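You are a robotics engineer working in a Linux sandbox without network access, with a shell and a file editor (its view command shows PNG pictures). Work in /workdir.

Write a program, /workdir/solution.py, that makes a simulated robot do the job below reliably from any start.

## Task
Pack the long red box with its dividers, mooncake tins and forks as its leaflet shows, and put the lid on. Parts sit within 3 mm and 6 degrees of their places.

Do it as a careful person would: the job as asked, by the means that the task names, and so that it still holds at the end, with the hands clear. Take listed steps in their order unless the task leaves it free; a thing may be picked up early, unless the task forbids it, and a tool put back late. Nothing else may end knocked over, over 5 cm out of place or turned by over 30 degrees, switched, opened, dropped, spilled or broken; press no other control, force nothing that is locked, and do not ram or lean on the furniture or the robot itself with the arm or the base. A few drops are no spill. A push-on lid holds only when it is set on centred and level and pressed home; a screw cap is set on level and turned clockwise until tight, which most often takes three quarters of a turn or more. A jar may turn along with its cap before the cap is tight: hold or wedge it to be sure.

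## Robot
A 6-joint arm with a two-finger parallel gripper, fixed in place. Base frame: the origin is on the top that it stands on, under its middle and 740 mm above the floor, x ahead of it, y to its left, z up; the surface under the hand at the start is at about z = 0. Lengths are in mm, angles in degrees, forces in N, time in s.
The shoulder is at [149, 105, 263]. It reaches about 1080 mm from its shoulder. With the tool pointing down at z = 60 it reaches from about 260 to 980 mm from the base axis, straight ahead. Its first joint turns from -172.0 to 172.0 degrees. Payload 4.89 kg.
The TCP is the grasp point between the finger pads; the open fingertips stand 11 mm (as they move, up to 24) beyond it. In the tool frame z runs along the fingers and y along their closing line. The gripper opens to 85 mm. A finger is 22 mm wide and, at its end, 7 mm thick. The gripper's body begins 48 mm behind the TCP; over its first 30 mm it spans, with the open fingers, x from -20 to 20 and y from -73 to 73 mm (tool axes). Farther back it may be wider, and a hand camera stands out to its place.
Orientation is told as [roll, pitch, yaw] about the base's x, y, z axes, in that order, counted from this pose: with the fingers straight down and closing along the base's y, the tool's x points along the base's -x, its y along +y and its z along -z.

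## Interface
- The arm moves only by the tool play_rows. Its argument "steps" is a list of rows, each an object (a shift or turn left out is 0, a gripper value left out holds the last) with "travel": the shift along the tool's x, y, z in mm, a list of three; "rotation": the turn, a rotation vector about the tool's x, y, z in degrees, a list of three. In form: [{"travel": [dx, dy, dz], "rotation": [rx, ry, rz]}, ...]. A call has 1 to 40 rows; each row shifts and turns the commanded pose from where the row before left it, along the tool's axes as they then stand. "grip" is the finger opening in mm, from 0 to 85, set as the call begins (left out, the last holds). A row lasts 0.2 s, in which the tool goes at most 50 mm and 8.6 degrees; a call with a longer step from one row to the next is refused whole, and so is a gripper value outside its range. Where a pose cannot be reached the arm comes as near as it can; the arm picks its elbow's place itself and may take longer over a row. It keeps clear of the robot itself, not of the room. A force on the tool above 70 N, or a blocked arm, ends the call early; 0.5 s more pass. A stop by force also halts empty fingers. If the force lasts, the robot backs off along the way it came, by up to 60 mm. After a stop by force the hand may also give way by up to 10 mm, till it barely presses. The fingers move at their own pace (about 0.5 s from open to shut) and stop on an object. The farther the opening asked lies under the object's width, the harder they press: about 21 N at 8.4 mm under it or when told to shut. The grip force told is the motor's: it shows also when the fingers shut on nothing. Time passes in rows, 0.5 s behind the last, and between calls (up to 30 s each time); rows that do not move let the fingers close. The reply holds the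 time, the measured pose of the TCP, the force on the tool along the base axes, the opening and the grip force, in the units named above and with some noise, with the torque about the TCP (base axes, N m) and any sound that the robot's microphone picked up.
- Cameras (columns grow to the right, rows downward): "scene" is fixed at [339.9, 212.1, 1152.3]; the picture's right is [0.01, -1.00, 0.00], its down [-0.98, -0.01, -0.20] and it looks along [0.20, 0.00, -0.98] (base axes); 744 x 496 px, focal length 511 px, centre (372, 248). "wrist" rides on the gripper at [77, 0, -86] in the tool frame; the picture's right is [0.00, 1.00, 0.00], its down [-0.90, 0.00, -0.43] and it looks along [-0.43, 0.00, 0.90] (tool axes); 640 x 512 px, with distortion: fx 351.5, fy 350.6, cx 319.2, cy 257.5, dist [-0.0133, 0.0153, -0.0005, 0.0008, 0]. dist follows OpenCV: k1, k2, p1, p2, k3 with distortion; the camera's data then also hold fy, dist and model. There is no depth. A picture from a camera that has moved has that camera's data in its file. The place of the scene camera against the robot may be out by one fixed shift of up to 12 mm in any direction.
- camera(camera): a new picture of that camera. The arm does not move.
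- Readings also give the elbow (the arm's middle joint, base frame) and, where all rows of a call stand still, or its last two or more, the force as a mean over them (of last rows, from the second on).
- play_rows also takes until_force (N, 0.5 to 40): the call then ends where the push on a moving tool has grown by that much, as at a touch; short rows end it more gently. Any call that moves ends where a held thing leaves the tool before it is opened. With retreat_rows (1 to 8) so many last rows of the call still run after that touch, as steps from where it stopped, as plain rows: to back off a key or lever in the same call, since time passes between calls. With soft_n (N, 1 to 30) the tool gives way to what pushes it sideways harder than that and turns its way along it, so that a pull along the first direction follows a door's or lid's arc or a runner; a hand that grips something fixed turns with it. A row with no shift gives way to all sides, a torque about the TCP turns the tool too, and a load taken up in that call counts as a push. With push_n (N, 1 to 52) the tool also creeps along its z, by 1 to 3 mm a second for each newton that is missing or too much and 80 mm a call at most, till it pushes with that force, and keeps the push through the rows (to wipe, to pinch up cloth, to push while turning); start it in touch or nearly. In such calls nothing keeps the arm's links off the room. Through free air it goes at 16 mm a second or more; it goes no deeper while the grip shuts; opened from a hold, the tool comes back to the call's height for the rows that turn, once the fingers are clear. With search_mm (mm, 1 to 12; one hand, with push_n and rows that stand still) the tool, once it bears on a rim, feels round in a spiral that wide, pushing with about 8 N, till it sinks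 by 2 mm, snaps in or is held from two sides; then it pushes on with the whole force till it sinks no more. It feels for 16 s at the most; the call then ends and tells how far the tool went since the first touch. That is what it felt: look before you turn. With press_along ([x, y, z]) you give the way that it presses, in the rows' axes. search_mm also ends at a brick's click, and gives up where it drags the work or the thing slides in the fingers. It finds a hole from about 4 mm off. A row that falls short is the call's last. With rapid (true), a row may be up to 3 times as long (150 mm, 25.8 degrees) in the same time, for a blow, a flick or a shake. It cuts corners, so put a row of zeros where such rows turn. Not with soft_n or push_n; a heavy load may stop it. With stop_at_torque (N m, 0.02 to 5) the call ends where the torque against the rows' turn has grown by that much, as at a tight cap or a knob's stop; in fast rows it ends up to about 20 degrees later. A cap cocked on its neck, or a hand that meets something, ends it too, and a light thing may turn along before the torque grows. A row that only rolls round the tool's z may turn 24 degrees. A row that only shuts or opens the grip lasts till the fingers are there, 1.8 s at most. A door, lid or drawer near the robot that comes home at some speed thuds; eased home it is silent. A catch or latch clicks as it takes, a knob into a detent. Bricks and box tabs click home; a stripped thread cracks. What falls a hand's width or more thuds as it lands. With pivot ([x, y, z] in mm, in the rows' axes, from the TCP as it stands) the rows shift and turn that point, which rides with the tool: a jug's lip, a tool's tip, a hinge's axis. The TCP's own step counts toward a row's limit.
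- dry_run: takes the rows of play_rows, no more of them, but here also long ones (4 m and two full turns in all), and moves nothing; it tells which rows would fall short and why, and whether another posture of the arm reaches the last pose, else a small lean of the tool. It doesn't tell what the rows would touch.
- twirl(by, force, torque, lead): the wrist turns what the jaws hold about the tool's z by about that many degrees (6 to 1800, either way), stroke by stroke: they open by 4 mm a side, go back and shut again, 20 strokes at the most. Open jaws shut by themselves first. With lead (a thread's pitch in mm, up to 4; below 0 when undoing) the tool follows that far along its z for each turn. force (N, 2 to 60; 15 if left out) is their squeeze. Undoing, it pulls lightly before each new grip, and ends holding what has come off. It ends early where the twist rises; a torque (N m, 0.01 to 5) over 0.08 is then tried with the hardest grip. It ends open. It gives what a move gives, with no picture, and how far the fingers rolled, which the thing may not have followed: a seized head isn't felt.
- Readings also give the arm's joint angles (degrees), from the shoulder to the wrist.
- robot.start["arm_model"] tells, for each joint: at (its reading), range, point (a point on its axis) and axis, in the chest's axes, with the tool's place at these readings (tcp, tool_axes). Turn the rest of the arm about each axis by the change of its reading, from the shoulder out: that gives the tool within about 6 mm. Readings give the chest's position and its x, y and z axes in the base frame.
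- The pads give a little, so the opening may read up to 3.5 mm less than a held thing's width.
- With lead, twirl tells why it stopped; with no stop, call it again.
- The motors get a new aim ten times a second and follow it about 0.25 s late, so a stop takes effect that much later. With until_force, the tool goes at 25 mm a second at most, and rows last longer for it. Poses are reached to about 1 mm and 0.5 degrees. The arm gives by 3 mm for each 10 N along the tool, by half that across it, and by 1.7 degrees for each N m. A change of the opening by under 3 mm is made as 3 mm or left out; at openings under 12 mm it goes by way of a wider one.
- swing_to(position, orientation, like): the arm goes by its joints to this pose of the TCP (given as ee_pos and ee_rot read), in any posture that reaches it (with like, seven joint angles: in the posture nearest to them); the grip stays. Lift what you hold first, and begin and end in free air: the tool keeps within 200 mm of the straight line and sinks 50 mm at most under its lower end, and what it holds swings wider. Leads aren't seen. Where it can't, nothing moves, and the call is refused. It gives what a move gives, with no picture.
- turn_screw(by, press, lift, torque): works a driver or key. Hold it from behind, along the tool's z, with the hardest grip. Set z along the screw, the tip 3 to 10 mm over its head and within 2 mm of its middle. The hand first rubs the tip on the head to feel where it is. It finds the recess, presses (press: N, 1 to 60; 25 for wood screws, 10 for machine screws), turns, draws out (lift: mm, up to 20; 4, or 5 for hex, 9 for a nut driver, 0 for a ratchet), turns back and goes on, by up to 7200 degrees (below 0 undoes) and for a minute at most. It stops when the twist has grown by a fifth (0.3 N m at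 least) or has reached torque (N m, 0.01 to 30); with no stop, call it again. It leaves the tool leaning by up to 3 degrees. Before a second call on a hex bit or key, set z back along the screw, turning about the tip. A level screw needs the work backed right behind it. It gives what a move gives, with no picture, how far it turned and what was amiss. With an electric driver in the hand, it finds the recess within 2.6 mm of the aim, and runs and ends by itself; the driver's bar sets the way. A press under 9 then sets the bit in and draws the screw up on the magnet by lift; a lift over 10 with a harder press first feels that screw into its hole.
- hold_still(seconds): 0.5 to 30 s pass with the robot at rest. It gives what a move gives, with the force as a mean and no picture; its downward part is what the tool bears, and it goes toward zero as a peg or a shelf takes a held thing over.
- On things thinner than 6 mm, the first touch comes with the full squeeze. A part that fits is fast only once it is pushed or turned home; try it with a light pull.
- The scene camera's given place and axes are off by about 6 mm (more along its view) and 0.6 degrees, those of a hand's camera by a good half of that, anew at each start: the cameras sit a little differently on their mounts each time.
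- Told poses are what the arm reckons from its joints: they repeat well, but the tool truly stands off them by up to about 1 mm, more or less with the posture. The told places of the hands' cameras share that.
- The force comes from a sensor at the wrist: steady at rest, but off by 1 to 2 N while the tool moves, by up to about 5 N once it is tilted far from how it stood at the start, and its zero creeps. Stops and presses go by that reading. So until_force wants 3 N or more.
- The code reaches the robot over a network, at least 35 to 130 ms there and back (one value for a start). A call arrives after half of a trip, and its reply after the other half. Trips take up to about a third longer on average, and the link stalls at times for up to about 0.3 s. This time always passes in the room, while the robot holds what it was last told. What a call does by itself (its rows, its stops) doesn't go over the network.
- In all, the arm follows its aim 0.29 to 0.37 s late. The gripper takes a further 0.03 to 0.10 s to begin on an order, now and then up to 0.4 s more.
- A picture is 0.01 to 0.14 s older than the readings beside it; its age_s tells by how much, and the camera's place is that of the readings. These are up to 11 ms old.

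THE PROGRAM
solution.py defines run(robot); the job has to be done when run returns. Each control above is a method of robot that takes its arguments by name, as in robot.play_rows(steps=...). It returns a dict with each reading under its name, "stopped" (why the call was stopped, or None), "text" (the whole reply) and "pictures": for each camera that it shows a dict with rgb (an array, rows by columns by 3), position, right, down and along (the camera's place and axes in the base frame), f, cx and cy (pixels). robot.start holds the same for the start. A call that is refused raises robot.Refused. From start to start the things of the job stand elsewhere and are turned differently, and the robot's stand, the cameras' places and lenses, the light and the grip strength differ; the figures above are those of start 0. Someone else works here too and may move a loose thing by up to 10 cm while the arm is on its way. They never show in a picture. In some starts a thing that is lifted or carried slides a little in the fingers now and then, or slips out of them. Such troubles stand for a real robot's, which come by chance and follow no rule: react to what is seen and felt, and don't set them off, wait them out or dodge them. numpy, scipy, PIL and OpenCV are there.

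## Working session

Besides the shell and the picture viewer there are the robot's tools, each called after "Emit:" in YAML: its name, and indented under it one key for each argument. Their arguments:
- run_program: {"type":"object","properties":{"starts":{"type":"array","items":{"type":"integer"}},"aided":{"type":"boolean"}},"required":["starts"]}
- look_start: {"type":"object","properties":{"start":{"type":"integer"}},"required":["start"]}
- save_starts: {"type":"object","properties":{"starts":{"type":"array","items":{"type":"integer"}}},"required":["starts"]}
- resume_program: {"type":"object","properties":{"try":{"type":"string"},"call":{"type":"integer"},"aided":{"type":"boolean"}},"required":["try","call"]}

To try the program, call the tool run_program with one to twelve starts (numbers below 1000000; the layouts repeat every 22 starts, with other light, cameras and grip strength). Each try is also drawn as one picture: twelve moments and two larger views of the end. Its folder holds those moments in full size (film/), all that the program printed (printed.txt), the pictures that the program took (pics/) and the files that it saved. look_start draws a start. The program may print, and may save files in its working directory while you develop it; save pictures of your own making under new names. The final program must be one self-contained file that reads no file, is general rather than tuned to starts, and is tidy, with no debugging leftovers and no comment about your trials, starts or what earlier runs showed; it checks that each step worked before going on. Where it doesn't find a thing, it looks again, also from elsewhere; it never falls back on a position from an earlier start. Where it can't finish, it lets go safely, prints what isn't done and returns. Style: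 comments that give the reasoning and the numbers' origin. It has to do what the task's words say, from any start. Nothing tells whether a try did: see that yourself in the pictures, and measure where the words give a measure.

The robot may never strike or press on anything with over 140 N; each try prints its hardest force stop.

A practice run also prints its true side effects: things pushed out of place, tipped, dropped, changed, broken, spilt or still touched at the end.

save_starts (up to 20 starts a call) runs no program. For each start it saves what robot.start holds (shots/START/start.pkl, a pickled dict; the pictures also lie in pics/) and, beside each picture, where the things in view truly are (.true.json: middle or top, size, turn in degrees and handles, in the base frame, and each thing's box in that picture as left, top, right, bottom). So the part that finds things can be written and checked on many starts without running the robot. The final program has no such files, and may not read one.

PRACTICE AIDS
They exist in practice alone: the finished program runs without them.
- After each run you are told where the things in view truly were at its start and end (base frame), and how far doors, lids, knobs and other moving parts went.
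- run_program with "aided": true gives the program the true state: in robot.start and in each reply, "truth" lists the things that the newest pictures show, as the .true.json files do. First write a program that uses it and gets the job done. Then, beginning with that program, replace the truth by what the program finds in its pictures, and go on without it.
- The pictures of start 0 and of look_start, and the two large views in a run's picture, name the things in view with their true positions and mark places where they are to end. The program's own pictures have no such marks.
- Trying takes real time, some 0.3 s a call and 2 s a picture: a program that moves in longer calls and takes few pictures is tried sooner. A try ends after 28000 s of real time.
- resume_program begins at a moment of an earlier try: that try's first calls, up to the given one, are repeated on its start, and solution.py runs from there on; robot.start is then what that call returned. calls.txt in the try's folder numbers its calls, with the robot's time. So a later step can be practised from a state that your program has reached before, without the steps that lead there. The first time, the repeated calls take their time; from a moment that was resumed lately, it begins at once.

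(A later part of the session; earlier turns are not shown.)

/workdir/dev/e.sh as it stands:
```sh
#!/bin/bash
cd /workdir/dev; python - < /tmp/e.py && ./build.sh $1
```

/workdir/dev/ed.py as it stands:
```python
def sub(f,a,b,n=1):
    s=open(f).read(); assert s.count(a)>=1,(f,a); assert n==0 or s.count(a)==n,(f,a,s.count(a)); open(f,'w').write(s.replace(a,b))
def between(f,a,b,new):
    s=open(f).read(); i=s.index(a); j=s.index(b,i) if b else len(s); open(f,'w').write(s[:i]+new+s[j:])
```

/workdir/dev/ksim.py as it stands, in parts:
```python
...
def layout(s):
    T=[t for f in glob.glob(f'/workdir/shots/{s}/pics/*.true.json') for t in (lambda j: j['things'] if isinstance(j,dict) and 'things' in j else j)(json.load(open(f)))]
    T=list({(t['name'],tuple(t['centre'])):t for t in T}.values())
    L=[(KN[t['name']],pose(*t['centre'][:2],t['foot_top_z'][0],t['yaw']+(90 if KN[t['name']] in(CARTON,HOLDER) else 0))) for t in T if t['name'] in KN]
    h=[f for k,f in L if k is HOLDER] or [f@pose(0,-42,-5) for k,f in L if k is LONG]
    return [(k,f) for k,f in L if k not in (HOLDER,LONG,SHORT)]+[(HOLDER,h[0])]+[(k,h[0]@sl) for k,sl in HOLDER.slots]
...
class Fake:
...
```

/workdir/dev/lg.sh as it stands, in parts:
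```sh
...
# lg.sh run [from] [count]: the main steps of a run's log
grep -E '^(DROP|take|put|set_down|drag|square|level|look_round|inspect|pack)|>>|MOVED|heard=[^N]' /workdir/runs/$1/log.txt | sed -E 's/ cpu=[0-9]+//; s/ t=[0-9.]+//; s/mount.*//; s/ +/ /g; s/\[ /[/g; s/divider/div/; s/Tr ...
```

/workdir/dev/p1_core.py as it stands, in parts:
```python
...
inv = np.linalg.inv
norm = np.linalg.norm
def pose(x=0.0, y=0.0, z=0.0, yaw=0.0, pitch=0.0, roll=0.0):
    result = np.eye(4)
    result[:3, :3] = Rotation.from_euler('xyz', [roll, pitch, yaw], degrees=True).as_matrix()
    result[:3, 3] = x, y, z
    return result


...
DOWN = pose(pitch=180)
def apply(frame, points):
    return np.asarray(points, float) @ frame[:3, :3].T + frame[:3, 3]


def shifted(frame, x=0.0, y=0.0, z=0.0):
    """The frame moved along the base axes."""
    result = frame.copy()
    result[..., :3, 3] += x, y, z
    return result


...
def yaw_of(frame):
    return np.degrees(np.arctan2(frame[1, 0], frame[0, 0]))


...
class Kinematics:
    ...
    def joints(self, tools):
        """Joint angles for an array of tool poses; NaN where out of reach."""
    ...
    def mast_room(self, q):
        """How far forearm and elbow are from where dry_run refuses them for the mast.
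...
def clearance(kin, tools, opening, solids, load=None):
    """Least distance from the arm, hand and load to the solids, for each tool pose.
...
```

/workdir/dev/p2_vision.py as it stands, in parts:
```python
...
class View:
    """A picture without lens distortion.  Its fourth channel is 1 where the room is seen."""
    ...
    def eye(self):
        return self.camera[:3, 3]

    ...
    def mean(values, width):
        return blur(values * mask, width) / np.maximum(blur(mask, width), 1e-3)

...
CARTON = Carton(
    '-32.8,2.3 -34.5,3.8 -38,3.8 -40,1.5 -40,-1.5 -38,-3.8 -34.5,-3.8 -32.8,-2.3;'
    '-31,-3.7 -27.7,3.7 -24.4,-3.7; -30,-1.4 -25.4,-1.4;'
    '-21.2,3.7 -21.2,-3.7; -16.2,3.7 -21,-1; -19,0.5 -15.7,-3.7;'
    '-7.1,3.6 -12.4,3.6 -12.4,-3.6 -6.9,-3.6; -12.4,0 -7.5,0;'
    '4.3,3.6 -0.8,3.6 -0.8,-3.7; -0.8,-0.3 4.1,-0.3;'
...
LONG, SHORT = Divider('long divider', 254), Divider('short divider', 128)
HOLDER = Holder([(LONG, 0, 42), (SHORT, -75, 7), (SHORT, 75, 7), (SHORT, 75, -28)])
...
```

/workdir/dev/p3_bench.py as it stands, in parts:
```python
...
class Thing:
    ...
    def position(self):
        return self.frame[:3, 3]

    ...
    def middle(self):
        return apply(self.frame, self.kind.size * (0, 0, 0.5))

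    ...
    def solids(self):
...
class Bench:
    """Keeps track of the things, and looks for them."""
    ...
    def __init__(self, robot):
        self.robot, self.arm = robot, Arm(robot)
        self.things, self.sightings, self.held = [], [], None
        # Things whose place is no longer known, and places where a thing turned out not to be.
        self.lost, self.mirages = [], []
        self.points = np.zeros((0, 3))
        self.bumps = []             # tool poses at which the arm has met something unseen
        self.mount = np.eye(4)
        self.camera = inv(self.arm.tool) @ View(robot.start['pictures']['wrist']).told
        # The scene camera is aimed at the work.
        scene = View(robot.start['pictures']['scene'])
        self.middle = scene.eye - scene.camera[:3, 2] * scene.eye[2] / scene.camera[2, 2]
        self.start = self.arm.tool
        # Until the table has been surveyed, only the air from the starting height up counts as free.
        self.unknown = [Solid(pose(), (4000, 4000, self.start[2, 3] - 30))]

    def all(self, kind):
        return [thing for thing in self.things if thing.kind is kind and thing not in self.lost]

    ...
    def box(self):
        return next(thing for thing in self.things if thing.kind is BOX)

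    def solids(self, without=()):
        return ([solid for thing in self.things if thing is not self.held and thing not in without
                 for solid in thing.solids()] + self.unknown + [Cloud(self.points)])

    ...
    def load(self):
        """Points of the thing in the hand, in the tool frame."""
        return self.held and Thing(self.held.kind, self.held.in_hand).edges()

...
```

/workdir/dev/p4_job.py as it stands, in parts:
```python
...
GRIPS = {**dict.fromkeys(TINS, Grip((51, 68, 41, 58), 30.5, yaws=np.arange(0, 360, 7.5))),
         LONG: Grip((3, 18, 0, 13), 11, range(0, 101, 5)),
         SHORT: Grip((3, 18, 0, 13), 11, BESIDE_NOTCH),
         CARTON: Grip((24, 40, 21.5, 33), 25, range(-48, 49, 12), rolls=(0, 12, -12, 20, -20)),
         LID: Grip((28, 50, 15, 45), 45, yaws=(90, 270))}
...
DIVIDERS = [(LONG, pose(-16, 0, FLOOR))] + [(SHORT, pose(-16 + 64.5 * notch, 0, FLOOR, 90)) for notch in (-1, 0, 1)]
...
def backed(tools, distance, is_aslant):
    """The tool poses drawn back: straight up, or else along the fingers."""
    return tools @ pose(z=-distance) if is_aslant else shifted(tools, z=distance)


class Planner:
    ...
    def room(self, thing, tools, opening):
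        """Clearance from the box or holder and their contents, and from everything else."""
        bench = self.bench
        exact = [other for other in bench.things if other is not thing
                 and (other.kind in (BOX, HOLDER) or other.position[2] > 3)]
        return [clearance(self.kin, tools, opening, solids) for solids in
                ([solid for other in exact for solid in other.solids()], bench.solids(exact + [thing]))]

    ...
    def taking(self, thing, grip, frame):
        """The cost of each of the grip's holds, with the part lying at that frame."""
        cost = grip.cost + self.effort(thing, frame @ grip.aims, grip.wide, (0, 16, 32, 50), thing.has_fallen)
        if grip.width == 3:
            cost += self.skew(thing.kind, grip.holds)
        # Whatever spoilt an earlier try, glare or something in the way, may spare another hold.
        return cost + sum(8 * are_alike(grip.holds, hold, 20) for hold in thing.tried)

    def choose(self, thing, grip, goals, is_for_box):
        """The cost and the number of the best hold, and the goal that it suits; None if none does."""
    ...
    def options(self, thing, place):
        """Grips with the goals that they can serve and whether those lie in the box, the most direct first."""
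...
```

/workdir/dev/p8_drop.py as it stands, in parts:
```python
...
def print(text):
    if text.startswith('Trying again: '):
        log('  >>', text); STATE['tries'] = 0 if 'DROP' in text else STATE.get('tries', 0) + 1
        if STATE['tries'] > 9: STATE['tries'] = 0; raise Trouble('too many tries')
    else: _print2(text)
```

```bash
cd /workdir/dev; grep -n 'CARTON\|carton' ../runs/035_start75/log.txt | grep -v 'fit\[' | sed -E 's/ cpu=[0-9]+//; s/mount.*//; s/ +/ /g' | cut -c1-170 | head -60; ls ../runs/035_start75/*.pkl | tr '\n' ' ' | sed 's#../runs/035_start75/##g'
```

```text
1:overview #0 t=0.0 [585.4 198. 0. ] missing ['lid', 'box', 'divider holder', 'fork carton', 'red tin', 'gold tin', 'green tin', 'blue tin']
6:overview #7 t=6.3 [747.9 534.2 0. ] missing ['divider holder', 'fork carton', 'green tin', 'blue tin']
11:overview #14 t=23.5 [936.6 133. 0. ] missing ['divider holder', 'fork carton', 'blue tin']
16:overview #21 t=39.2 [255.4 198. 0. ] missing ['divider holder', 'fork carton']
39: MOVED fork carton [ 3.4 -0.9 9. 0. 0. 0.1]
402:pack #443 t=893.4 fork carton 
403:locate #443 t=893.4 fork carton at [326. -28.7 9. ] yaw -54.8
405:take #445 t=899.4 fork carton at [328.8 -33.6 9. ] yaw -55.0 plain hold [ 5. -0. 50.9] yaw 180 lean 12 tool lean 12
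413:locate #465 t=939.0 fork carton at [354.3 304.8 6. ] yaw -128.3
417: >> fork carton: 2.3 mm and 0.3 degrees from its place
418:take #468 t=942.5 fork carton at [351.6 303.4 6. ] yaw -128.1 plain hold [-0. 0. 49.1] yaw 0 lean 0 tool lean 0
421: TROUBLE in take: the fingers did not shut on the fork carton
422: >> Trying again: the fingers did not shut on the fork carton
424:locate #479 t=966.3 fork carton at [352.2 303.1 6. ] yaw -128.1
428: >> fork carton: 2.7 mm and 0.4 degrees from its place
429:take #482 t=969.5 fork carton at [351.8 303.2 6. ] yaw -128.1 plain hold [-0. 0. 49.1] yaw 0 lean 0 tool lean 0
432: TROUBLE in take: the fingers did not shut on the fork carton
433: >> Trying again: the fingers did not shut on the fork carton
435:locate #493 t=988.7 fork carton at [352. 303.2 6. ] yaw -128.1
439: >> fork carton: 2.7 mm and 0.4 degrees from its place
440:take #496 t=991.8 fork carton at [351.3 303.1 6. ] yaw -128.0 plain hold [ 0. -0. 49.1] yaw 180 lean 0 tool lean 0
443: TROUBLE in take: the fingers did not shut on the fork carton
444: >> Trying again: the fingers did not shut on the fork carton
446:locate #507 t=1015.7 fork carton at [351.6 303.6 6. ] yaw -128.0
450: >> fork carton: 2.3 mm and 0.3 degrees from its place
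451:take #510 t=1019.0 fork carton at [350.3 303.6 6. ] yaw -127.9 plain hold [ 0. -0. 49.1] yaw 180 lean 0 tool lean 0
454: TROUBLE in take: the fingers did not shut on the fork carton
455: >> Trying again: the fingers did not shut on the fork carton
457:locate #521 t=1038.2 fork carton at [350.8 303.7 6. ] yaw -128.0
461: >> fork carton: 2.4 mm and 0.3 degrees from its place
462: >> Trying again: no grip suits the fork carton
464:locate #526 t=1046.0 fork carton at [349.8 304.5 6. ] yaw -127.9
468: >> fork carton: 2.4 mm and 0.3 degrees from its place
469:take #528 t=1047.4 fork carton at [350.2 303.7 6. ] yaw -128.0 plain hold [-0. 0. 49.1] yaw 0 lean 0 tool lean 0
472: TROUBLE in take: the fingers did not shut on the fork carton
473: >> Trying again: the fingers did not shut on the fork carton
475:locate #539 t=1071.2 fork carton at [350.6 303.7 6. ] yaw -128.0
479: >> fork carton: 2.8 mm and 0.4 degrees from its place
480:take #542 t=1074.2 fork carton at [349.9 304.2 6. ] yaw -127.9 plain hold [-0. 0. 49.1] yaw 0 lean 0 tool lean 0
483: TROUBLE in take: the fingers did not shut on the fork carton
484: >> Trying again: the fingers did not shut on the fork carton
486:locate #553 t=1093.8 fork carton at [350.1 303.8 6. ] yaw -127.9
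490: >> fork carton: 3.6 mm and 0.3 degrees from its place
491:take #556 t=1097.0 fork carton at [349.7 301.9 6. ] yaw -127.8 plain hold [-2.5 0. 50.1] yaw 180 lean 6 tool lean 6
494: TROUBLE in take: the fingers did not shut on the fork carton
495: >> Trying again: the fingers did not shut on the fork carton
497:locate #567 t=1120.6 fork carton at [349.2 304.1 6. ] yaw -127.9
501: >> fork carton: 3.3 mm and 0.0 degrees from its place
502: >> Trying again: no grip suits the fork carton
504:locate #572 t=1128.6 fork carton at [345.4 307. 6. ] yaw -127.9
508: >> fork carton: 3.3 mm and 0.2 degrees from its place
509: >> Trying again: no grip suits the fork carton
511:locate #576 t=1134.5 fork carton at [347.8 305.9 6. ] yaw -127.9
515: >> fork carton: 3.3 mm and 0.1 degrees from its place
516: >> Trying again: no grip suits the fork carton
518: TROUBLE in pack: the fork carton could not be put in its place
520: >> Not done: the fork carton could not be put in its place. Still to pack: fork carton, lid.
state129.pkl state131.pkl state160.pkl state162.pkl state181.pkl state210.pkl state212.pkl state241.pkl state243.pkl state245.pkl state268.pkl state270.pkl state293.pkl state295.pkl state318.pkl state320.pkl state343.pkl state345.pkl state368.pkl state370.pkl state393.pkl state395.pkl state418.pkl state420.pkl state443.pkl state445.pkl state468.pkl state482.pkl state496.pkl state510.pkl state528.pkl state54.pkl state542.pkl state556.pkl state56.pkl state94.pkl views.pkl 
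```

```bash
cd /workdir/dev; sed -n 402,434p ../runs/035_start75/log.txt | sed -E 's/ cpu=[0-9]+//; s/mount.*//; s/ +/ /g' | cut -c1-190; cat sv.py; python - <<'E'
from lib import *
V=pickle.load(open('/workdir/runs/035_start75/views.pkl','rb'))
for i,s in enumerate(V):
    if s['n']>444 and s['truth']:
        t={x['name']:x for x in s['truth']}
        if 'fork carton' in t and 'long red box' in t:
            c,b=t['fork carton'],t['long red box']
            B=pose(*b['centre'][:2],0,b['yaw'])
            print(i+1,s['n'],apply(inv(B),c['centre']).round(1),c['yaw'],b['centre'],b['yaw'], {k:v for k,v in c.items() if k in('tilt','lean','foot_top_z')})
E
```

```text
pack #443 t=893.4 fork carton 
locate #443 t=893.4 fork carton at [326. -28.7 9. ] yaw -54.8
 #445 camera wrist p99
take #445 t=899.4 fork carton at [328.8 -33.6 9. ] yaw -55.0 plain hold [ 5. -0. 50.9] yaw 180 lean 12 tool lean 12
 #448 camera wrist p100
 fit[confirm] fork carton q=0.90 d=[-0.2 0. 0. -0. 0. -0. ] sd=[0. 0. 0. 0. 0. 0.]
put #455 t=919.0 open 23.6 grip 5.3
 #457 camera wrist p101
 fit[<genexpr>] fork carton q=0.92 d=[-1.6 -0.6 -0.7 -0. 0.9 -0.1] sd=[0. 0. 0. 0. 0. 0.]
 fit[<genexpr>] fork carton q=0.52 d=[ 3.6 -0.6 4.9 -0. -3.3 -0. ] sd=[0. 0. 0. 0. 0. 0.]
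 fit[confirm] box q=0.97 d=[ 0.3 -0.2 -0. 0. 0. 0. ] sd=[0.1 0.1 0. 0. 0. 0. ]
locate #465 t=939.0 fork carton at [354.3 304.8 6. ] yaw -128.3
 #468 camera wrist p102
 fit[confirm] box q=0.97 d=[ 0.1 0.4 0. -0. -0. -0. ] sd=[0. 0.1 0. 0. 0. 0. ]
 fit[is_placed] fork carton q=0.94 d=[-0.5 0.1 -0.3 -0. 0.2 0. ] sd=[0. 0. 0. 0. 0.1 0. ]
 >> fork carton: 2.3 mm and 0.3 degrees from its place
take #468 t=942.5 fork carton at [351.6 303.4 6. ] yaw -128.1 plain hold [-0. 0. 49.1] yaw 0 lean 0 tool lean 0
 #471 camera wrist p103
 fit[confirm] fork carton q=0.93 d=[-0.1 0.7 0. -0. -0. 0. ] sd=[0. 0. 0. 0. 0. 0.]
 TROUBLE in take: the fingers did not shut on the fork carton
 >> Trying again: the fingers did not shut on the fork carton
recover #477 t=961.9 open 33.5 at [352.5 302.7 56. ]
locate #479 t=966.3 fork carton at [352.2 303.1 6. ] yaw -128.1
 #482 camera wrist p104
 fit[confirm] box q=0.96 d=[-0.1 0.1 -0. -0. 0. 0. ] sd=[0. 0.1 0. 0. 0. 0. ]
 fit[is_placed] fork carton q=0.91 d=[ 0.2 -0.1 -0.4 -0. -0.3 0. ] sd=[0. 0. 0. 0. 0.1 0. ]
 >> fork carton: 2.7 mm and 0.4 degrees from its place
take #482 t=969.5 fork carton at [351.8 303.2 6. ] yaw -128.1 plain hold [-0. 0. 49.1] yaw 0 lean 0 tool lean 0
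 #485 camera wrist p105
 fit[confirm] fork carton q=0.93 d=[-0.1 0.2 0. -0. -0. -0. ] sd=[0. 0. 0. 0. 0. 0.]
 TROUBLE in take: the fingers did not shut on the fork carton
 >> Trying again: the fingers did not shut on the fork carton
recover #491 t=984.4 open 34.0 at [352.5 302.6 55.4]
# usage: sv.py cols scale [-o] run:p,p,p ...   (-o: overlay believed outlines)
import sys; sys.path.insert(0,'/workdir/dev')
from lib import *
a=sys.argv[1:]; cols,sc=int(a[0]),float(a[1]); over='-o' in a; ims=[]
for spec in [x for x in a[2:] if x!='-o']:
    run,ps=spec.split(':')
    for p in map(int,ps.split(',')):
        v,s=runview(run,p,over); im=show(v) if over else np.uint8(v.image[...,:3])
        im=cv2.resize(im,None,fx=sc,fy=sc,interpolation=cv2.INTER_CUBIC if sc>1 else cv2.INTER_AREA)
        if over:
            for k,f in s['things']:
                if (apply(inv(v.camera),apply(f,k.corners()))[:,2]>5).all(): draw(im,v,k,f,sc=sc)
        cv2.putText(im,f'{run} p{p}',(3,14),0,.5,(0,255,255),1); ims.append(im)
mont(ims,cols)
99 445 [-59.4 282.3  28. ] -145.0 [456.0, 225.0, 17.0] 142.0 {'tilt': 0, 'foot_top_z': [9.0, 47.0]}
100 448 [-59.4 282.3  28. ] -145.0 [456.0, 225.0, 17.0] 142.0 {'tilt': 0, 'foot_top_z': [9.0, 47.0]}
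101 457 [128.2  -0.1  87. ] 142.0 [456.0, 225.0, 17.0] 142.0 {'tilt': 0, 'foot_top_z': [67.0, 106.0]}
102 468 [130.    2.6  25. ] 142.0 [456.0, 225.0, 17.0] 142.0 {'tilt': 0, 'foot_top_z': [6.0, 44.0]}
103 471 [130.    2.6  25. ] 142.0 [456.0, 225.0, 17.0] 142.0 {'tilt': 0, 'foot_top_z': [6.0, 44.0]}
104 482 [129.2   1.9  25. ] 142.0 [455.0, 225.0, 17.0] 142.0 {'tilt': 0, 'foot_top_z': [6.0, 44.0]}
105 485 [129.2   1.9  25. ] 142.0 [455.0, 225.0, 17.0] 142.0 {'tilt': 0, 'foot_top_z': [6.0, 44.0]}
106 496 [129.2   1.9  25. ] 142.0 [455.0, 225.0, 17.0] 142.0 {'tilt': 0, 'foot_top_z': [6.0, 44.0]}
107 499 [129.2   1.9  25. ] 142.0 [455.0, 225.0, 17.0] 142.0 {'tilt': 0, 'foot_top_z': [6.0, 44.0]}
108 510 [130.    2.6  25. ] 142.0 [455.0, 225.0, 17.0] 142.0 {'tilt': 0, 'foot_top_z': [6.0, 44.0]}
109 513 [130.    2.6  25. ] 142.0 [455.0, 225.0, 17.0] 142.0 {'tilt': 0, 'foot_top_z': [6.0, 44.0]}
110 524 [129.8   1.2  25. ] 142.0 [454.0, 225.0, 17.0] 142.0 {'tilt': 0, 'foot_top_z': [6.0, 44.0]}
111 528 [129.8   1.2  25. ] 142.0 [454.0, 225.0, 17.0] 142.0 {'tilt': 0, 'foot_top_z': [6.0, 44.0]}
112 531 [129.8   1.2  25. ] 142.0 [454.0, 225.0, 17.0] 142.0 {'tilt': 0, 'foot_top_z': [6.0, 44.0]}
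113 542 [130.    2.6  25. ] 142.0 [454.0, 226.0, 17.0] 142.0 {'tilt': 0, 'foot_top_z': [6.0, 44.0]}
114 545 [130.    2.6  25. ] 142.0 [454.0, 226.0, 17.0] 142.0 {'tilt': 0, 'foot_top_z': [6.0, 44.0]}
115 556 [132.2   3.   25. ] 142.0 [455.0, 225.0, 17.0] 142.0 {'tilt': 0, 'foot_top_z': [6.0, 44.0]}
116 559 [132.2   3.   25. ] 142.0 [455.0, 225.0, 17.0] 142.0 {'tilt': 0, 'foot_top_z': [6.0, 44.0]}
117 570 [131.6   3.8  25. ] 142.0 [453.0, 227.0, 17.0] 142.0 {'tilt': 0, 'foot_top_z': [6.0, 44.0]}
118 574 [131.6   3.8  25. ] 142.0 [453.0, 227.0, 17.0] 142.0 {'tilt': 0, 'foot_top_z': [6.0, 44.0]}
119 578 [131.6   3.8  25. ] 142.0 [453.0, 227.0, 17.0] 142.0 {'tilt': 0, 'foot_top_z': [6.0, 44.0]}
```

```bash
cd /workdir/dev; for r in ../runs/03[345]_*; do echo -n "$(basename $r): "; grep -E '^take.*carton' $r/log.txt | head -1 | sed -E 's/.*hold/hold/' | tr '\n' ' '; grep '>> fork carton' $r/log.txt | head -1 | cut -c18-45; done; python an3.py ../runs/035* | cut -c1-200; grep -v 'fit\[\|camera' ../runs/035_start86/log.txt | sed -E 's/ cpu=[0-9]+//; s/mount.*//; s/ +/ /g' | cut -c1-170 | sed -n 1,45p; cat st.py
```

```text
033_start34: hold [12.1  0.  51.4] yaw 0 lean 30 tool lean 30  1.0 mm and 0.3 degrees from
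033_start35: hold [ 2.5  0.  50.1] yaw 0 lean 6 tool lean 6  1.6 mm and 0.1 degrees from
033_start37: hold [ 5.   0.  50.9] yaw 0 lean 12 tool lean 12  0.2 mm and 0.1 degrees from
033_start38: hold [ 7.  -0.  50.9] yaw 180 lean 12 tool lean 12  0.5 mm and 0.2 degrees from
033_start61: hold [ 8.3  0.  51.4] yaw 0 lean 20 tool lean 20  0.9 mm and 0.4 degrees from
033_start62: hold [ 2.5  0.  50.1] yaw 0 lean 6 tool lean 6  1.1 mm and 0.1 degrees from
033_start63: hold [-31.3   8.3  44.5] yaw 0 lean 23 tool lean 23  0.4 mm and 0.5 degrees from
033_start64: hold [12.   5.  45.6] yaw 0 lean 12 tool lean 12  0.9 mm and 0.5 degrees from
034_start65: hold [ 0.  -0.  49.1] yaw 180 lean 0 tool lean 0  0.5 mm and 0.2 degrees from
034_start66: hold [ 2.5  0.  50.1] yaw 0 lean 6 tool lean 6  0.9 mm and 0.3 degrees from
034_start67: hold [-0.   0.  49.1] yaw 0 lean 0 tool lean 0  0.7 mm and 0.1 degrees from
034_start68: hold [ 5.   0.  50.9] yaw 0 lean 12 tool lean 12  1.5 mm and 0.1 degrees from
034_start69: hold [-0.   0.  49.1] yaw 0 lean 0 tool lean 0  1.0 mm and 0.3 degrees from
034_start70: hold [48.  -5.  45.6] yaw 180 lean 12 tool lean 12  0.5 mm and 0.2 degrees from
034_start71: hold [ 0.  -0.  49.1] yaw 180 lean 0 tool lean 0  0.5 mm and 0.1 degrees from
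034_start72: hold [-0.   0.  49.1] yaw 0 lean 0 tool lean 0  0.5 mm and 0.2 degrees from
034_start73: hold [ 5.   0.  50.9] yaw 0 lean 12 tool lean 12  0.4 mm and 0.2 degrees from
034_start74: hold [60.1  0.  51.4] yaw 0 lean 30 tool lean 30  0.7 mm and 0.5 degrees from
035_start75: hold [ 5.  -0.  50.9] yaw 180 lean 12 tool lean 12  2.3 mm and 0.3 degrees from
035_start76: hold [ 8.3  0.  51.4] yaw 0 lean 20 tool lean 20  0.4 mm and 0.2 degrees from
035_start77: hold [ 2.5  0.  50.1] yaw 0 lean 6 tool lean 6  1.0 mm and 0.3 degrees from
035_start78: hold [12.1  0.  51.4] yaw 0 lean 30 tool lean 30  0.6 mm and 0.5 degrees from
035_start79: hold [ 2.5  0.  50.1] yaw 0 lean 6 tool lean 6  0.8 mm and 0.2 degrees from
035_start80: hold [ 0.1  0.  51.4] yaw 0 lean 30 tool lean 30  0.5 mm and 0.2 degrees from
035_start81: hold [ 5.   0.  50.9] yaw 0 lean 12 tool lean 12  0.3 mm and 0.1 degrees from
035_start82: 035_start83: hold [ 8.3  0.  51.4] yaw 0 lean 20 tool lean 20  0.5 mm and 0.3 degrees from
035_start84: hold [ 2.5  0.  50.1] yaw 0 lean 6 tool lean 6  1.0 mm and 0.5 degrees from
035_start85: hold [-31.3   8.3  44.5] yaw 0 lean 23 tool lean 23  0.9 mm and 0.4 degrees from
035_start86: 035_start75 13 max mm 0.6 0.6 0.6 0.3 1.5 1.4 0.6 1.3 0.7 0.8 0.7 0.6 4.6 deg 1
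035_start76 13 max mm 0.4 0.5 1.3 1.2 0.4 0.6 0.7 0.6 0.6 1.1 0.9 1.2 1.0 deg 1
035_start77 13 max mm 1.0 0.5 0.0 1.5 0.3 0.8 0.3 1.7 0.8 1.9 1.2 0.3 1.0 deg 1
035_start78 13 max mm 0.7 0.8 1.0 0.2 1.0 0.6 1.1 1.2 0.5 1.2 0.5 0.1 0.5 deg 1
035_start79 13 max mm 0.6 0.2 1.1 0.4 0.9 1.2 1.1 0.9 1.7 0.3 0.2 1.2 1.3 deg 3
035_start80 13 max mm 0.3 0.6 0.3 0.2 0.7 1.5 0.4 2.3 1.2 0.9 0.5 1.0 0.6 deg 1
035_start81 13 max mm 0.2 0.9 1.2 0.7 0.8 1.1 0.4 0.9 1.3 0.3 2.1 2.4 1.1 deg 1
035_start83 13 max mm 0.2 1.1 1.1 1.1 0.8 0.8 0.2 1.7 0.9 0.5 0.6 0.5 1.7 deg 1
035_start84 13 max mm 1.0 0.5 0.5 0.7 0.8 1.0 0.4 1.2 0.6 0.5 1.1 1.0 0.8 deg 1
035_start85 13 max mm 0.6 0.4 0.7 0.7 0.6 1.3 0.5 0.9 0.9 0.6 0.7 0.4 1.4 deg 0
035_start86 2 max mm 0.9 0.8 deg 0
tins mean [-0.  0.] sd [0.7 0.7]
overview #0 t=0.0 [ 520.3 -424.9 0. ] missing ['lid', 'box', 'divider holder', 'fork carton', 'red tin', 'gold tin', 'green tin', 'blue tin']
overview #7 t=6.1 [ 884. -171.2 0. ] missing ['box', 'divider holder', 'fork carton', 'red tin', 'blue tin']
overview #14 t=25.7 [ 855.3 -592.4 0. ] missing ['box', 'divider holder', 'fork carton', 'red tin']
overview #21 t=43.1 [ 44. -286.2 0. ] missing ['box', 'divider holder', 'fork carton']
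overview #26 t=58.7 [ 359.8 -199.7 0. ] missing ['box', 'divider holder']
overview #32 t=68.8 [ 344.4 -650.1 150. ] missing []
calibrate #38 t=76.8 14067 points
locate #38 t=76.8 box at [ 331. -174.9 0. ] yaw 137.8
 MOVED gold tin [ 2.7 8.9 0. 0. 0. -0.1]
 MOVED blue tin [-7.5 3.3 0. 0. 0. -0.1]
 MOVED fork carton [-2.7 8.3 9. 0. 0. -0.1]
pack #52 t=97.9 long divider 
locate #52 t=97.9 long divider at [ 132.7 -362.5 5. ] yaw -91.4
take #54 t=102.8 long divider at [ 132.2 -363.8 5. ] yaw -91.2 plain hold [-40. 0. 35.4] yaw 0 lean 0 tool lean 0
put #64 t=123.2 open 2.8 grip 37.6
 #77 play_rows t=152.2 pos=[351.9, -184.7, 41.6] open=2.8 F=[0.1, -0.1, 0.9] stopped=stopped in row 14: FORCE heard=None []
 #78 play_rows t=153.7 pos=[351.7, -184.6, 41.4] open=2.8 F=[-0.3, 0.8, 1.5] stopped=stopped in row 4: FORCE heard=None []
locate #80 t=157.5 long divider at [ 321.4 -157.4 6. ] yaw 137.7
 >> long divider: 0.5 mm and 0.3 degrees from its place
pack #83 t=163.4 short divider 
locate #83 t=163.4 short divider at [ 61. -435.8 5. ] yaw -91.4
take #85 t=171.0 short divider at [ 59.6 -437.4 5. ] yaw -91.0 plain hold [32.7 0. 36.7] yaw 0 lean 40 tool lean 40
put #95 t=192.0 open 2.8 grip 37.7
 #108 play_rows t=219.0 pos=[294.8, -91.9, 42.6] open=2.8 F=[1.8, -0.4, 0.5] stopped=stopped in row 14: FORCE heard=None []
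 #109 play_rows t=220.2 pos=[294.9, -91.9, 42.6] open=2.8 F=[1.6, -0.3, 0.3] stopped=stopped in row 3: FORCE heard=None []
locate #111 t=223.9 short divider at [ 273.5 -113.9 6. ] yaw 47.7
 >> short divider: 0.3 mm and 0.2 degrees from its place
pack #114 t=230.1 short divider 
locate #114 t=230.1 short divider at [ 99.5 -286.7 5. ] yaw -91.4
 >> Trying again: no grip suits the short divider
recover #116 t=235.7 open 84.9 at [ 118.6 -305.3 127.3]
locate #118 t=238.6 short divider at [ 97.4 -288.4 5. ] yaw -91.0
 >> Trying again: no grip suits the short divider
recover #120 t=240.1 open 84.9 at [ 116.6 -307.4 125.7]
locate #122 t=243.0 short divider at [ 97.5 -288.1 5. ] yaw -91.0
 >> Trying again: no grip suits the short divider
recover #124 t=244.4 open 84.9 at [ 116.3 -307.4 125.6]
locate #126 t=247.4 short divider at [ 97.4 -288.5 5. ] yaw -91.1
 >> Trying again: no grip suits the short divider
recover #128 t=248.8 open 84.9 at [ 118. -307.5 125.4]
locate #130 t=251.8 short divider at [ 97.7 -288.1 5. ] yaw -91.0
 >> Trying again: no grip suits the short divider
recover #132 t=253.2 open 84.9 at [ 117.1 -306.7 125.5]
locate #134 t=256.1 short divider at [ 97.4 -288.4 5. ] yaw -91.1
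 >> Trying again: no grip suits the short divider
# load a Packer from a saved state: P=load(run,file)
import sys; sys.argv=sys.argv[:1]
exec(open('/workdir/dev/ksim.py').read().split("if __name__")[0])
KIND={k.name:k for k in KN.values()}
NOTE=[]
def load(run,n=None):
    fs=sorted(glob.glob(f'/workdir/runs/{run}/state*.pkl'),key=lambda f:int(f.split('state')[1][:-4]))
    s=pickle.load(open(fs[-1] if n is None else f'/workdir/runs/{run}/state{n}.pkl','rb'))
    st=int(run.split('_start')[1])
    start=pickle.load(open(f'/workdir/shots/{st%22}/start.pkl','rb')); P=Packer(Fake(start)); b=P.bench; b.unknown=[]
    b.things=[Thing(KIND[n],f) for n,f in s['things']]; b.points=s['points'].astype(float); [setattr(t,'has_fallen',f) for t,f in zip(b.things,s.get('fallen',[]))]; b.middle=s['middle']; b.start=s['start']
    P.arm.tool=P.arm.robot.tool=s['tool']
    return P
```

```bash
cd /workdir/dev; cat ksim.py; cat > /tmp/a.py <<'E'
from st import *
P=load('035_start86',114); b=P.bench; pl=P.planner
print(b.box.position,yaw_of(b.box.frame))
sh=b.all(SHORT)
for t in sh: print(t.position,yaw_of(t.frame))
g=GRIPS[SHORT]
for t in sh:
  if t.position[2]>5.5: continue
  for d in ((0,0),(-2.1,-1.7)):
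    f=t.frame; t.frame=shifted(f,*d)
    c=pl.taking(t,g,t.frame); ok=np.flatnonzero(c<np.inf)
    print(t.position,len(ok),[(round(g.holds[n][0,3]),round(yaw_of(g.holds[n]@DOWN)),round(Rotation.from_matrix((g.holds[n]@DOWN)[:3,:3]).as_euler('xyz',degrees=True)[1]),round(c[n])) for n in ok[np.argsort(c[ok])][:8]])
    for k,p in DIVIDERS[2:]:
        ch=pl.choose(t,*next(pl.options(t,p))); print('   ',p[0,3],ch and (round(ch[0]),ch[1]))
    t.frame=f
E
python - < /tmp/a.py
```

```text
# kinematic dry run of the planner on the true layouts: ksim.py seed(0 = as is) layout...
import sys,pickle,json,glob,time,types,os
src=''.join(open(f'/workdir/dev/{f}').read() for f in ('p1_core.py','p2_vision.py','p3_bench.py','p4_job.py')); exec(src)
np.set_printoptions(precision=0,suppress=True,linewidth=170)
KN={'long red box':BOX,'long gold divider':LONG,'short gold divider':SHORT,'fork carton':CARTON,'red mooncake tin':RED,'gold mooncake tin':GOLD,'green mooncake tin':GREEN,'blue mooncake tin':BLUE,'long red lid':LID,'divider holder':HOLDER}
def layout(s):
    T=[t for f in glob.glob(f'/workdir/shots/{s}/pics/*.true.json') for t in (lambda j: j['things'] if isinstance(j,dict) and 'things' in j else j)(json.load(open(f)))]
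    T=list({(t['name'],tuple(t['centre'])):t for t in T}.values())
    L=[(KN[t['name']],pose(*t['centre'][:2],t['foot_top_z'][0],t['yaw']+(90 if KN[t['name']] in(CARTON,HOLDER) else 0))) for t in T if t['name'] in KN]
    h=[f for k,f in L if k is HOLDER] or [f@pose(0,-42,-5) for k,f in L if k is LONG]
    return [(k,f) for k,f in L if k not in (HOLDER,LONG,SHORT)]+[(HOLDER,h[0])]+[(k,h[0]@sl) for k,sl in HOLDER.slots]
class Dummy:
    def __init__(s,eye): s.eye=eye
    def hide(s,*a): pass
class Fake:
    Refused=KeyError
    def __init__(s,start):
        s.start=start; s.tool=pose(*start['ee_pos'],*start['ee_rot'][::-1])@DOWN; s.open=85; s.rows=0; s.width=0; s.kin=Kinematics(start)
    def play_rows(s,steps,grip=None,**k):
        if grip is not None: s.open=max(grip,s.width)
        for r in steps:
            rot=r.get('rotation',[0,0,0]); assert norm(r['travel'])<=50 and norm(rot)<=8.6,r
            s.tool=s.tool@twist(np.r_[r['travel'],rot]); s.rows+=1
            if np.isnan(s.kin.joints(s.tool[None])).any(): NOTE.append(f'UNREACH {s.tool[:3,3]} '+'>'.join(f.name for f in __import__('traceback').extract_stack()[-6:-2]))
        return dict(ee_pos=s.tool[:3,3].tolist(),ee_rot=Rotation.from_matrix((s.tool@inv(DOWN))[:3,:3]).as_euler('xyz',degrees=True).tolist(),opening=s.open,wrist_force=[0,0,0],stopped=None,text='')
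def look(self,past_load=True):
    if self.held is not None: self.held.frame=self.arm.tool@self.held.in_hand
    return Dummy((self.arm.tool@self.camera)[:3,3])
Bench.look=look; Bench.confirm=lambda *a:True; Bench.recognise=lambda *a:True; Bench.survey=lambda s:None
Packer.in_hand=lambda s,t:s.bench.look(); Packer.is_placed=lambda s,t,p,v:s.error(t,p)[0]<1 and s.error(t,p)[1]<1
Arm.feel=lambda s,g,st,l=0:not s.play(line(s.tool,g,10))
_take=Packer.take;_go=Packer.let_go;_set=Packer.set_down
def gn(g): return next(n for n, d in (('plain', GRIPS), ('round', {0: ROUND_TIN}), ('ends', {0: BY_ITS_ENDS}), ('edges', BY_ITS_EDGES), ('scoop', SCOOPS)) if g in d.values())
def take(s,t,g,n):
    h=g.holds[n]; s.arm.robot.width=g.width; lean=tilt_of(t.frame@g.aims[n]@DOWN); off=norm((h@pose(z=fingertip(g.width)))[:2,3])
    if gn(g)!='plain' or lean>15 or t.kind is CARTON and off>10: NOTE.append(f'{t.kind} {gn(g)} lean {lean:.0f} off {off:.0f}')
    try: _take(s,t,g,n)
    except Trouble: NOTE.append(f'take {t.kind} {t.position}'); raise
def let_go(s,t,f): s.arm.robot.width=0; _go(s,t,f)
def set_down(s,t,g): NOTE.append(f'regrip {t.kind} z{g[2,3]:.0f} tilt {tilt_of(g):.0f}'); _set(s,t,g)
Packer.take=take;Packer.let_go=let_go;Packer.set_down=set_down
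def build(s,seed):
    start=pickle.load(open(f'/workdir/shots/{s}/start.pkl','rb')); P=Packer(Fake(start)); b=P.bench; b.unknown=[]
    G=np.eye(4)
    if seed:
        rng=np.random.default_rng(seed*100+s); G=pose(*rng.uniform(-40,40,2),0)@pose(*b.middle[:2],0,rng.uniform(-8,8))@pose(*-b.middle[:2])
    b.things=[Thing(k,G@f) for k,f in layout(s)]
    st=[f for f in sorted(glob.glob(f'/workdir/runs/*/state*.pkl'),key=os.path.getmtime) if int(f.split('_start')[1].split('/')[0])%22==s]
    if st: b.points=apply(G,pickle.load(open(st[-1],'rb'))['points']); b.drop_points()
    return P
if __name__=='__main__':
  seed=int(sys.argv[1]); out=print
  for s in map(int,sys.argv[2:]) if len(sys.argv)>2 else range(22):
    NOTE=[]; print=lambda *a:NOTE.append(' '.join(map(str,a))); t=time.time(); P=build(s,seed)
    try: P.run(); r='ok'
    except Trouble as e: r=f'FAIL {e}'
    out(s,r,f'{time.time()-t:.0f}s pts {len(P.bench.points)} rows {P.arm.robot.rows}',list(dict.fromkeys(NOTE))[:7],flush=True)
[ 333. -168.   -0.] -41.96018477728956
[ 100. -287.    5.] -91.36321347159591
[  96. -437.    5.] -91.36321347159591
[ 273. -115.    6.] 48.19769731324801
[ 100. -287.    5.] 24 [(26, 0, 12, 44), (30, 0, 12, 46), (25, 0, 20, 52), (29, 0, 20, 55), (33, 0, 20, 57), (37, 0, 20, 60), (41, 0, 20, 62), (26, 180, -12, 65)]
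    -16.0 (60, np.int64(135))
    48.5 (59, np.int64(135))
[  97. -288.    5.] 0 []
    -16.0 None
    48.5 None
[  96. -437.    5.] 75 [(-21, 0, 20, 36), (-17, 0, 20, 37), (-13, 0, 20, 38), (-9, 0, 20, 39), (22, 0, 12, 40), (-32, 0, 12, 41), (-34, 0, 6, 43), (-36, 0, 12, 44)]
    -16.0 (55, np.int64(287))
    48.5 (52, np.int64(287))
[  94. -438.    5.] 62 [(22, 0, 12, 41), (-9, 0, 20, 41), (26, 0, 12, 45), (-42, 0, 6, 48), (30, 0, 12, 49), (-33, 0, 30, 58), (-29, 0, 30, 61), (-9, 180, -20, 61)]
    -16.0 (57, np.int64(157))
    48.5 (56, np.int64(157))
```

View /workdir/shots/86/pics/000_scene.png

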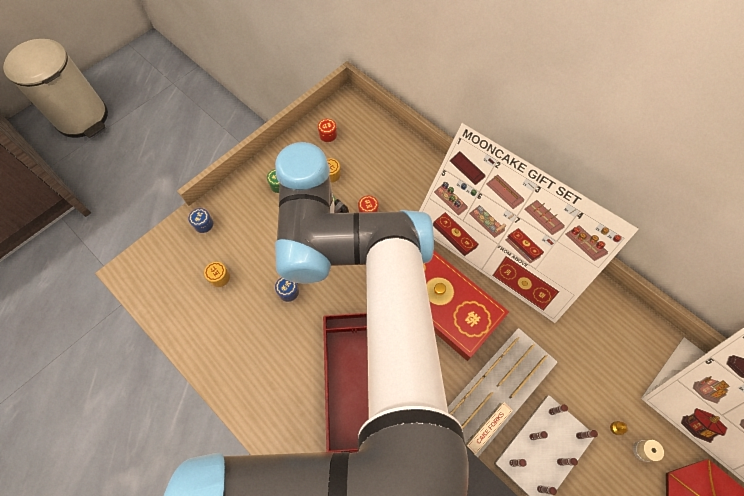

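```bash
cd /workdir/dev; cat > /tmp/a.py <<'E'
from st import *
np.set_printoptions(precision=1)
P=load('035_start86',114); b=P.bench; pl=P.planner
t=b.all(SHORT)[0] if abs(b.all(SHORT)[0].position[1]+287)<5 else b.all(SHORT)[1]
g=GRIPS[SHORT]
c=pl.taking(t,g,t.frame); ok=np.flatnonzero(c<np.inf); ok=ok[np.argsort(c[ok])][:4]
print([ (o.kind.name,o.position) for o in b.things if norm(o.position-t.position)<200])
for d in ((0,0),(-2.1,-1.7)):
    f=shifted(t.frame,*d)
    for n in ok:
      tools=np.array([backed(f@g.aims[n],h,False) for h in (0,16,32,50)])
      q=P.arm.kin.joints(tools)
      print(d,n,pl.room(t,tools,g.wide),P.arm.kin.mast_room(q),q[:,2],[clearance(P.arm.kin,tools[:1],g.wide,[s])[0].round(1) for o in b.things if o is not t and norm(o.position-t.position)<200 for s in o.solids()],clearance(P.arm.kin,tools[:1],g.wide,[]))
E
python - < /tmp/a.py; grep -n "class Holder" -A48 p2_vision.py
```

```text
[('fork carton', array([  60.5, -280.1,    9. ])), ('divider holder', array([  90.7, -361.5,    0. ])), ('short divider', array([  99.5, -286.7,    5. ])), ('short divider', array([  95.9, -436.7,    5. ]))]
(0, 0) 135 [array([ 2.1,  5. , 11.3, 22.5]), array([16.2, 32.2, 48.2, 59. ])] [0.2 0.3 0.3 0.2] [145.5 145.1 144.5 143.7] [np.float64(2.1), np.float64(3.2), np.float64(16.2)] [16.2]
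(0, 0) 113 [array([ 2.1,  5. , 11.3, 22.5]), array([16.2, 32.2, 48.2, 59. ])] [1.  0.8 1.1 0.9] [144.9 144.4 143.9 143.1] [np.float64(2.1), np.float64(3.2), np.float64(16.2)] [16.2]
(0, 0) 159 [array([ 1.4,  4.9, 11.3, 22.6]), array([16.3, 32.3, 48.3, 59. ])] [10.5  8.5  6.9  5.6] [139.9 139.5 138.9 138.2] [np.float64(1.4), np.float64(3.3), np.float64(16.3)] [16.3]
(0, 0) 137 [array([ 1.4,  4.9, 11.3, 22.6]), array([16.3, 32.3, 48.3, 59. ])] [10.4 10.1  8.3  6.8] [139.2 138.8 138.3 137.6] [np.float64(1.4), np.float64(3.3), np.float64(16.3)] [16.3]
(-2.1, -1.7) 135 [array([-inf, -inf, -inf, -inf]), array([-inf, -inf, -inf, -inf])] [nan nan nan nan] [nan nan nan nan] [np.float64(-inf), np.float64(-inf), np.float64(-inf)] [-inf]
(-2.1, -1.7) 113 [array([-0. , -inf,  9.2, 21.5]), array([16.2, -inf, 48.2, 59. ])] [0.2 nan 0.1 0. ] [144.6   nan 143.7 142.9] [np.float64(-0.0), np.float64(3.2), np.float64(16.2)] [16.2]
(-2.1, -1.7) 159 [array([ 0. ,  3. ,  9.3, 21.6]), array([16.3, 32.3, 48.3, 59. ])] [10.   7.9  6.3  4.9] [139.6 139.2 138.7 137.9] [np.float64(0.0), np.float64(3.3), np.float64(16.3)] [16.3]
(-2.1, -1.7) 137 [array([-0. ,  3. ,  9.3, 21.6]), array([16.3, 32.3, 48.3, 59. ])] [9.5 9.6 7.8 6.2] [139.  138.6 138.1 137.3] [np.float64(-0.0), np.float64(3.3), np.float64(16.3)] [16.3]
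466:class Holder(Plain):
467-    """The tray that the dividers stand in; it is known by them."""
468-
469-    GOOD = 0.62
470-    yaws = range(0, 360, 3)
471-
472-    def __init__(self, slots):
473-        self.slots = [(kind, pose(x, y, 5)) for kind, x, y in slots]
474-        super().__init__('divider holder', (300, 112, 13), (195, 185, 168), LONG.channel,
475-                         [apply(slot, kind.blocks[0]).clip((-np.inf, -np.inf, 13)) for kind, slot in self.slots])
476-        self.pattern = gold_lines(self, [(x, y, kind.size[0]) for kind, x, y in slots], 23, 4)
477-
478-
479-class Fallen(Plain):
480-    """A part that may lie any way up.  It is measured in several views, by where its colour ends."""
481-
482-    GOOD = 0.4              # shaded sides and neighbours of its own colour leave gaps in the outline
483-
484-    def __init__(self, kind, channel, marks, blocks=None):
485-        """channel weighs the hues; marks holds short lines (middle, half of its run, the face's
486-        normal) across a print or notch that tells the top from the bottom."""
487-        super().__init__(kind.name, kind.size, kind.colour, channel, blocks)
488-        self.is_round, self.marks = kind.is_round, np.array(marks, float)
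489-        if self.is_round:
490-            # A prism of 36 faces is within 0.1 mm of the tin.
491-            radius, height = self.size[0] / 2, self.size[2]
492-            turns = [pose(yaw=angle)[:3, :3] for angle in range(0, 360, 10)]
493-            edges = ([[(radius, 0, z), (0, 1, 0), (1, 0, 0), (0, 0, np.sign(z - 1))] for z in (0, height)]
494-                     + [[(radius, 0, z), (0, 0, 1.5), pose(yaw=5)[:3, 0], pose(yaw=-5)[:3, 0]]
495-                        for z in np.linspace(4, height - 4, 9)])
496-            self.points, self.along, self.side_a, self.side_b = np.vstack(
497-                [edges @ turn.T for turn in turns]).transpose(1, 0, 2)
498-            self.owner = np.zeros(len(self.points))
499-
500-    def shine(self, rgb):
501-        """0 for the wood and 100 for the part's own colour."""
502-        own = (hues(self.colour) - hues(WOOD)) @ self.channel
503-        return np.minimum(100 * ((hues(rgb) - hues(WOOD)) @ self.channel) / own, 100)
504-
505-    def votes(self, views, points, others):
506-        """For each point, how many views show the part's colour there, less two for each that doesn't.
507-
508-        A view has no say where a known thing is in the way, or lends its own like colour.
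509-        """
510-        table, votes = np.resize(points, (len(points) // 1000 + 1, 1000, 3)), []
511-        for view in views:
512-            # Gloss can halve the colour.  Widened by 2 pixels, a thin edge doesn't fall between the points.
513-            coloured = cv2.dilate(np.float32(blur(self.shine(view.image[..., :3]), 1) > 33), np.ones((5, 5)))
514-            votes.append(cv2.remap((3 * coloured - 2) * (view.image[..., 3] > 0.95), view.pixels(table), None,
```

```bash
cd /workdir/dev; cat > /tmp/e.py <<'E'
from ed import *
between('p3_bench.py',"        # The scene camera is aimed at the work.","        # Until the table has been surveyed","""        self.start = self.arm.tool
        self.middle = self.guess_middle(View(robot.start['pictures']['scene']))
""") if False else None
sub('p3_bench.py',"""        # The scene camera is aimed at the work.
        scene = View(robot.start['pictures']['scene'])
        self.middle = scene.eye - scene.camera[:3, 2] * scene.eye[2] / scene.camera[2, 2]
        self.start = self.arm.tool
""","""        self.start = self.arm.tool
        self.middle = self.guess_middle(View(robot.start['pictures']['scene']))
""")
sub('p3_bench.py',"""    def all(self, kind):
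""","""    def guess_middle(self, scene):
        \"\"\"Where the work lies, roughly.

        The scene camera aims to within some 80 mm of a point 60 mm above it.  That says little of
        its distance if the camera looks in flat, so the hand, which starts some 300 mm off, counts too.
        \"\"\"
        across = scene.camera[:3, :2].T / 80
        return np.append(np.linalg.lstsq(np.vstack([across[:, :2], np.eye(2) / 300]),
                                         np.append(across @ (scene.eye - (0, 0, 60)), self.start[:2, 3] / 300),
                                         rcond=None)[0], 0)

    def all(self, kind):
""")
E
./e.sh; cat > /tmp/a.py <<'E'
from st import *
D=[]
for s in sorted(map(int,os.listdir('../shots'))):
    st=pickle.load(open(f'../shots/{s}/start.pkl','rb')); b=Bench(Fake(st))
    L=layout(s); c=np.mean([f[:2,3] for k,f in L],0); v=View(st['pictures']['scene']); m=v.eye-v.camera[:3,2]*v.eye[2]/v.camera[2,2]
    D.append((s,norm(b.middle[:2]-c),norm(m[:2]-c)))
D=np.array(D); print(np.percentile(D[:,1:],[50,90,99,100],axis=0)); print(D[D[:,0]==82])
t=[f for k,f in layout(86) if k in(CARTON,SHORT,HOLDER)]; print([f[:3,3] for f in t])
E
python - < /tmp/a.py; grep -n "SEATS" p2_vision.py p3_bench.py; cat ed.py
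```

```text
2431 ../solution.py
[[ 59.  60.]
 [113. 119.]
 [145. 199.]
 [158. 648.]]
[[ 82.  42. 648.]]
[array([  59., -287.,    9.]), array([  90., -362.,    0.]), array([  98., -287.,    5.]), array([  96., -437.,    5.]), array([  61., -437.,    5.])]
p2_vision.py:649:SEATS = {BOX: {**dict.fromkeys((*TINS, CARTON, LONG, SHORT), FLOOR), LID: 12},
p3_bench.py:179:        levels = [SEATS[other.kind].get(kind, 0) for other in self.things
p3_bench.py:180:                  if other.kind in SEATS and other.kind.covers(apply(inv(other.frame), frame[:3, 3]))]
def sub(f,a,b,n=1):
    s=open(f).read(); assert s.count(a)>=1,(f,a); assert n==0 or s.count(a)==n,(f,a,s.count(a)); open(f,'w').write(s.replace(a,b))
def between(f,a,b,new):
    s=open(f).read(); i=s.index(a); j=s.index(b,i) if b else len(s); open(f,'w').write(s[:i]+new+s[j:])
```

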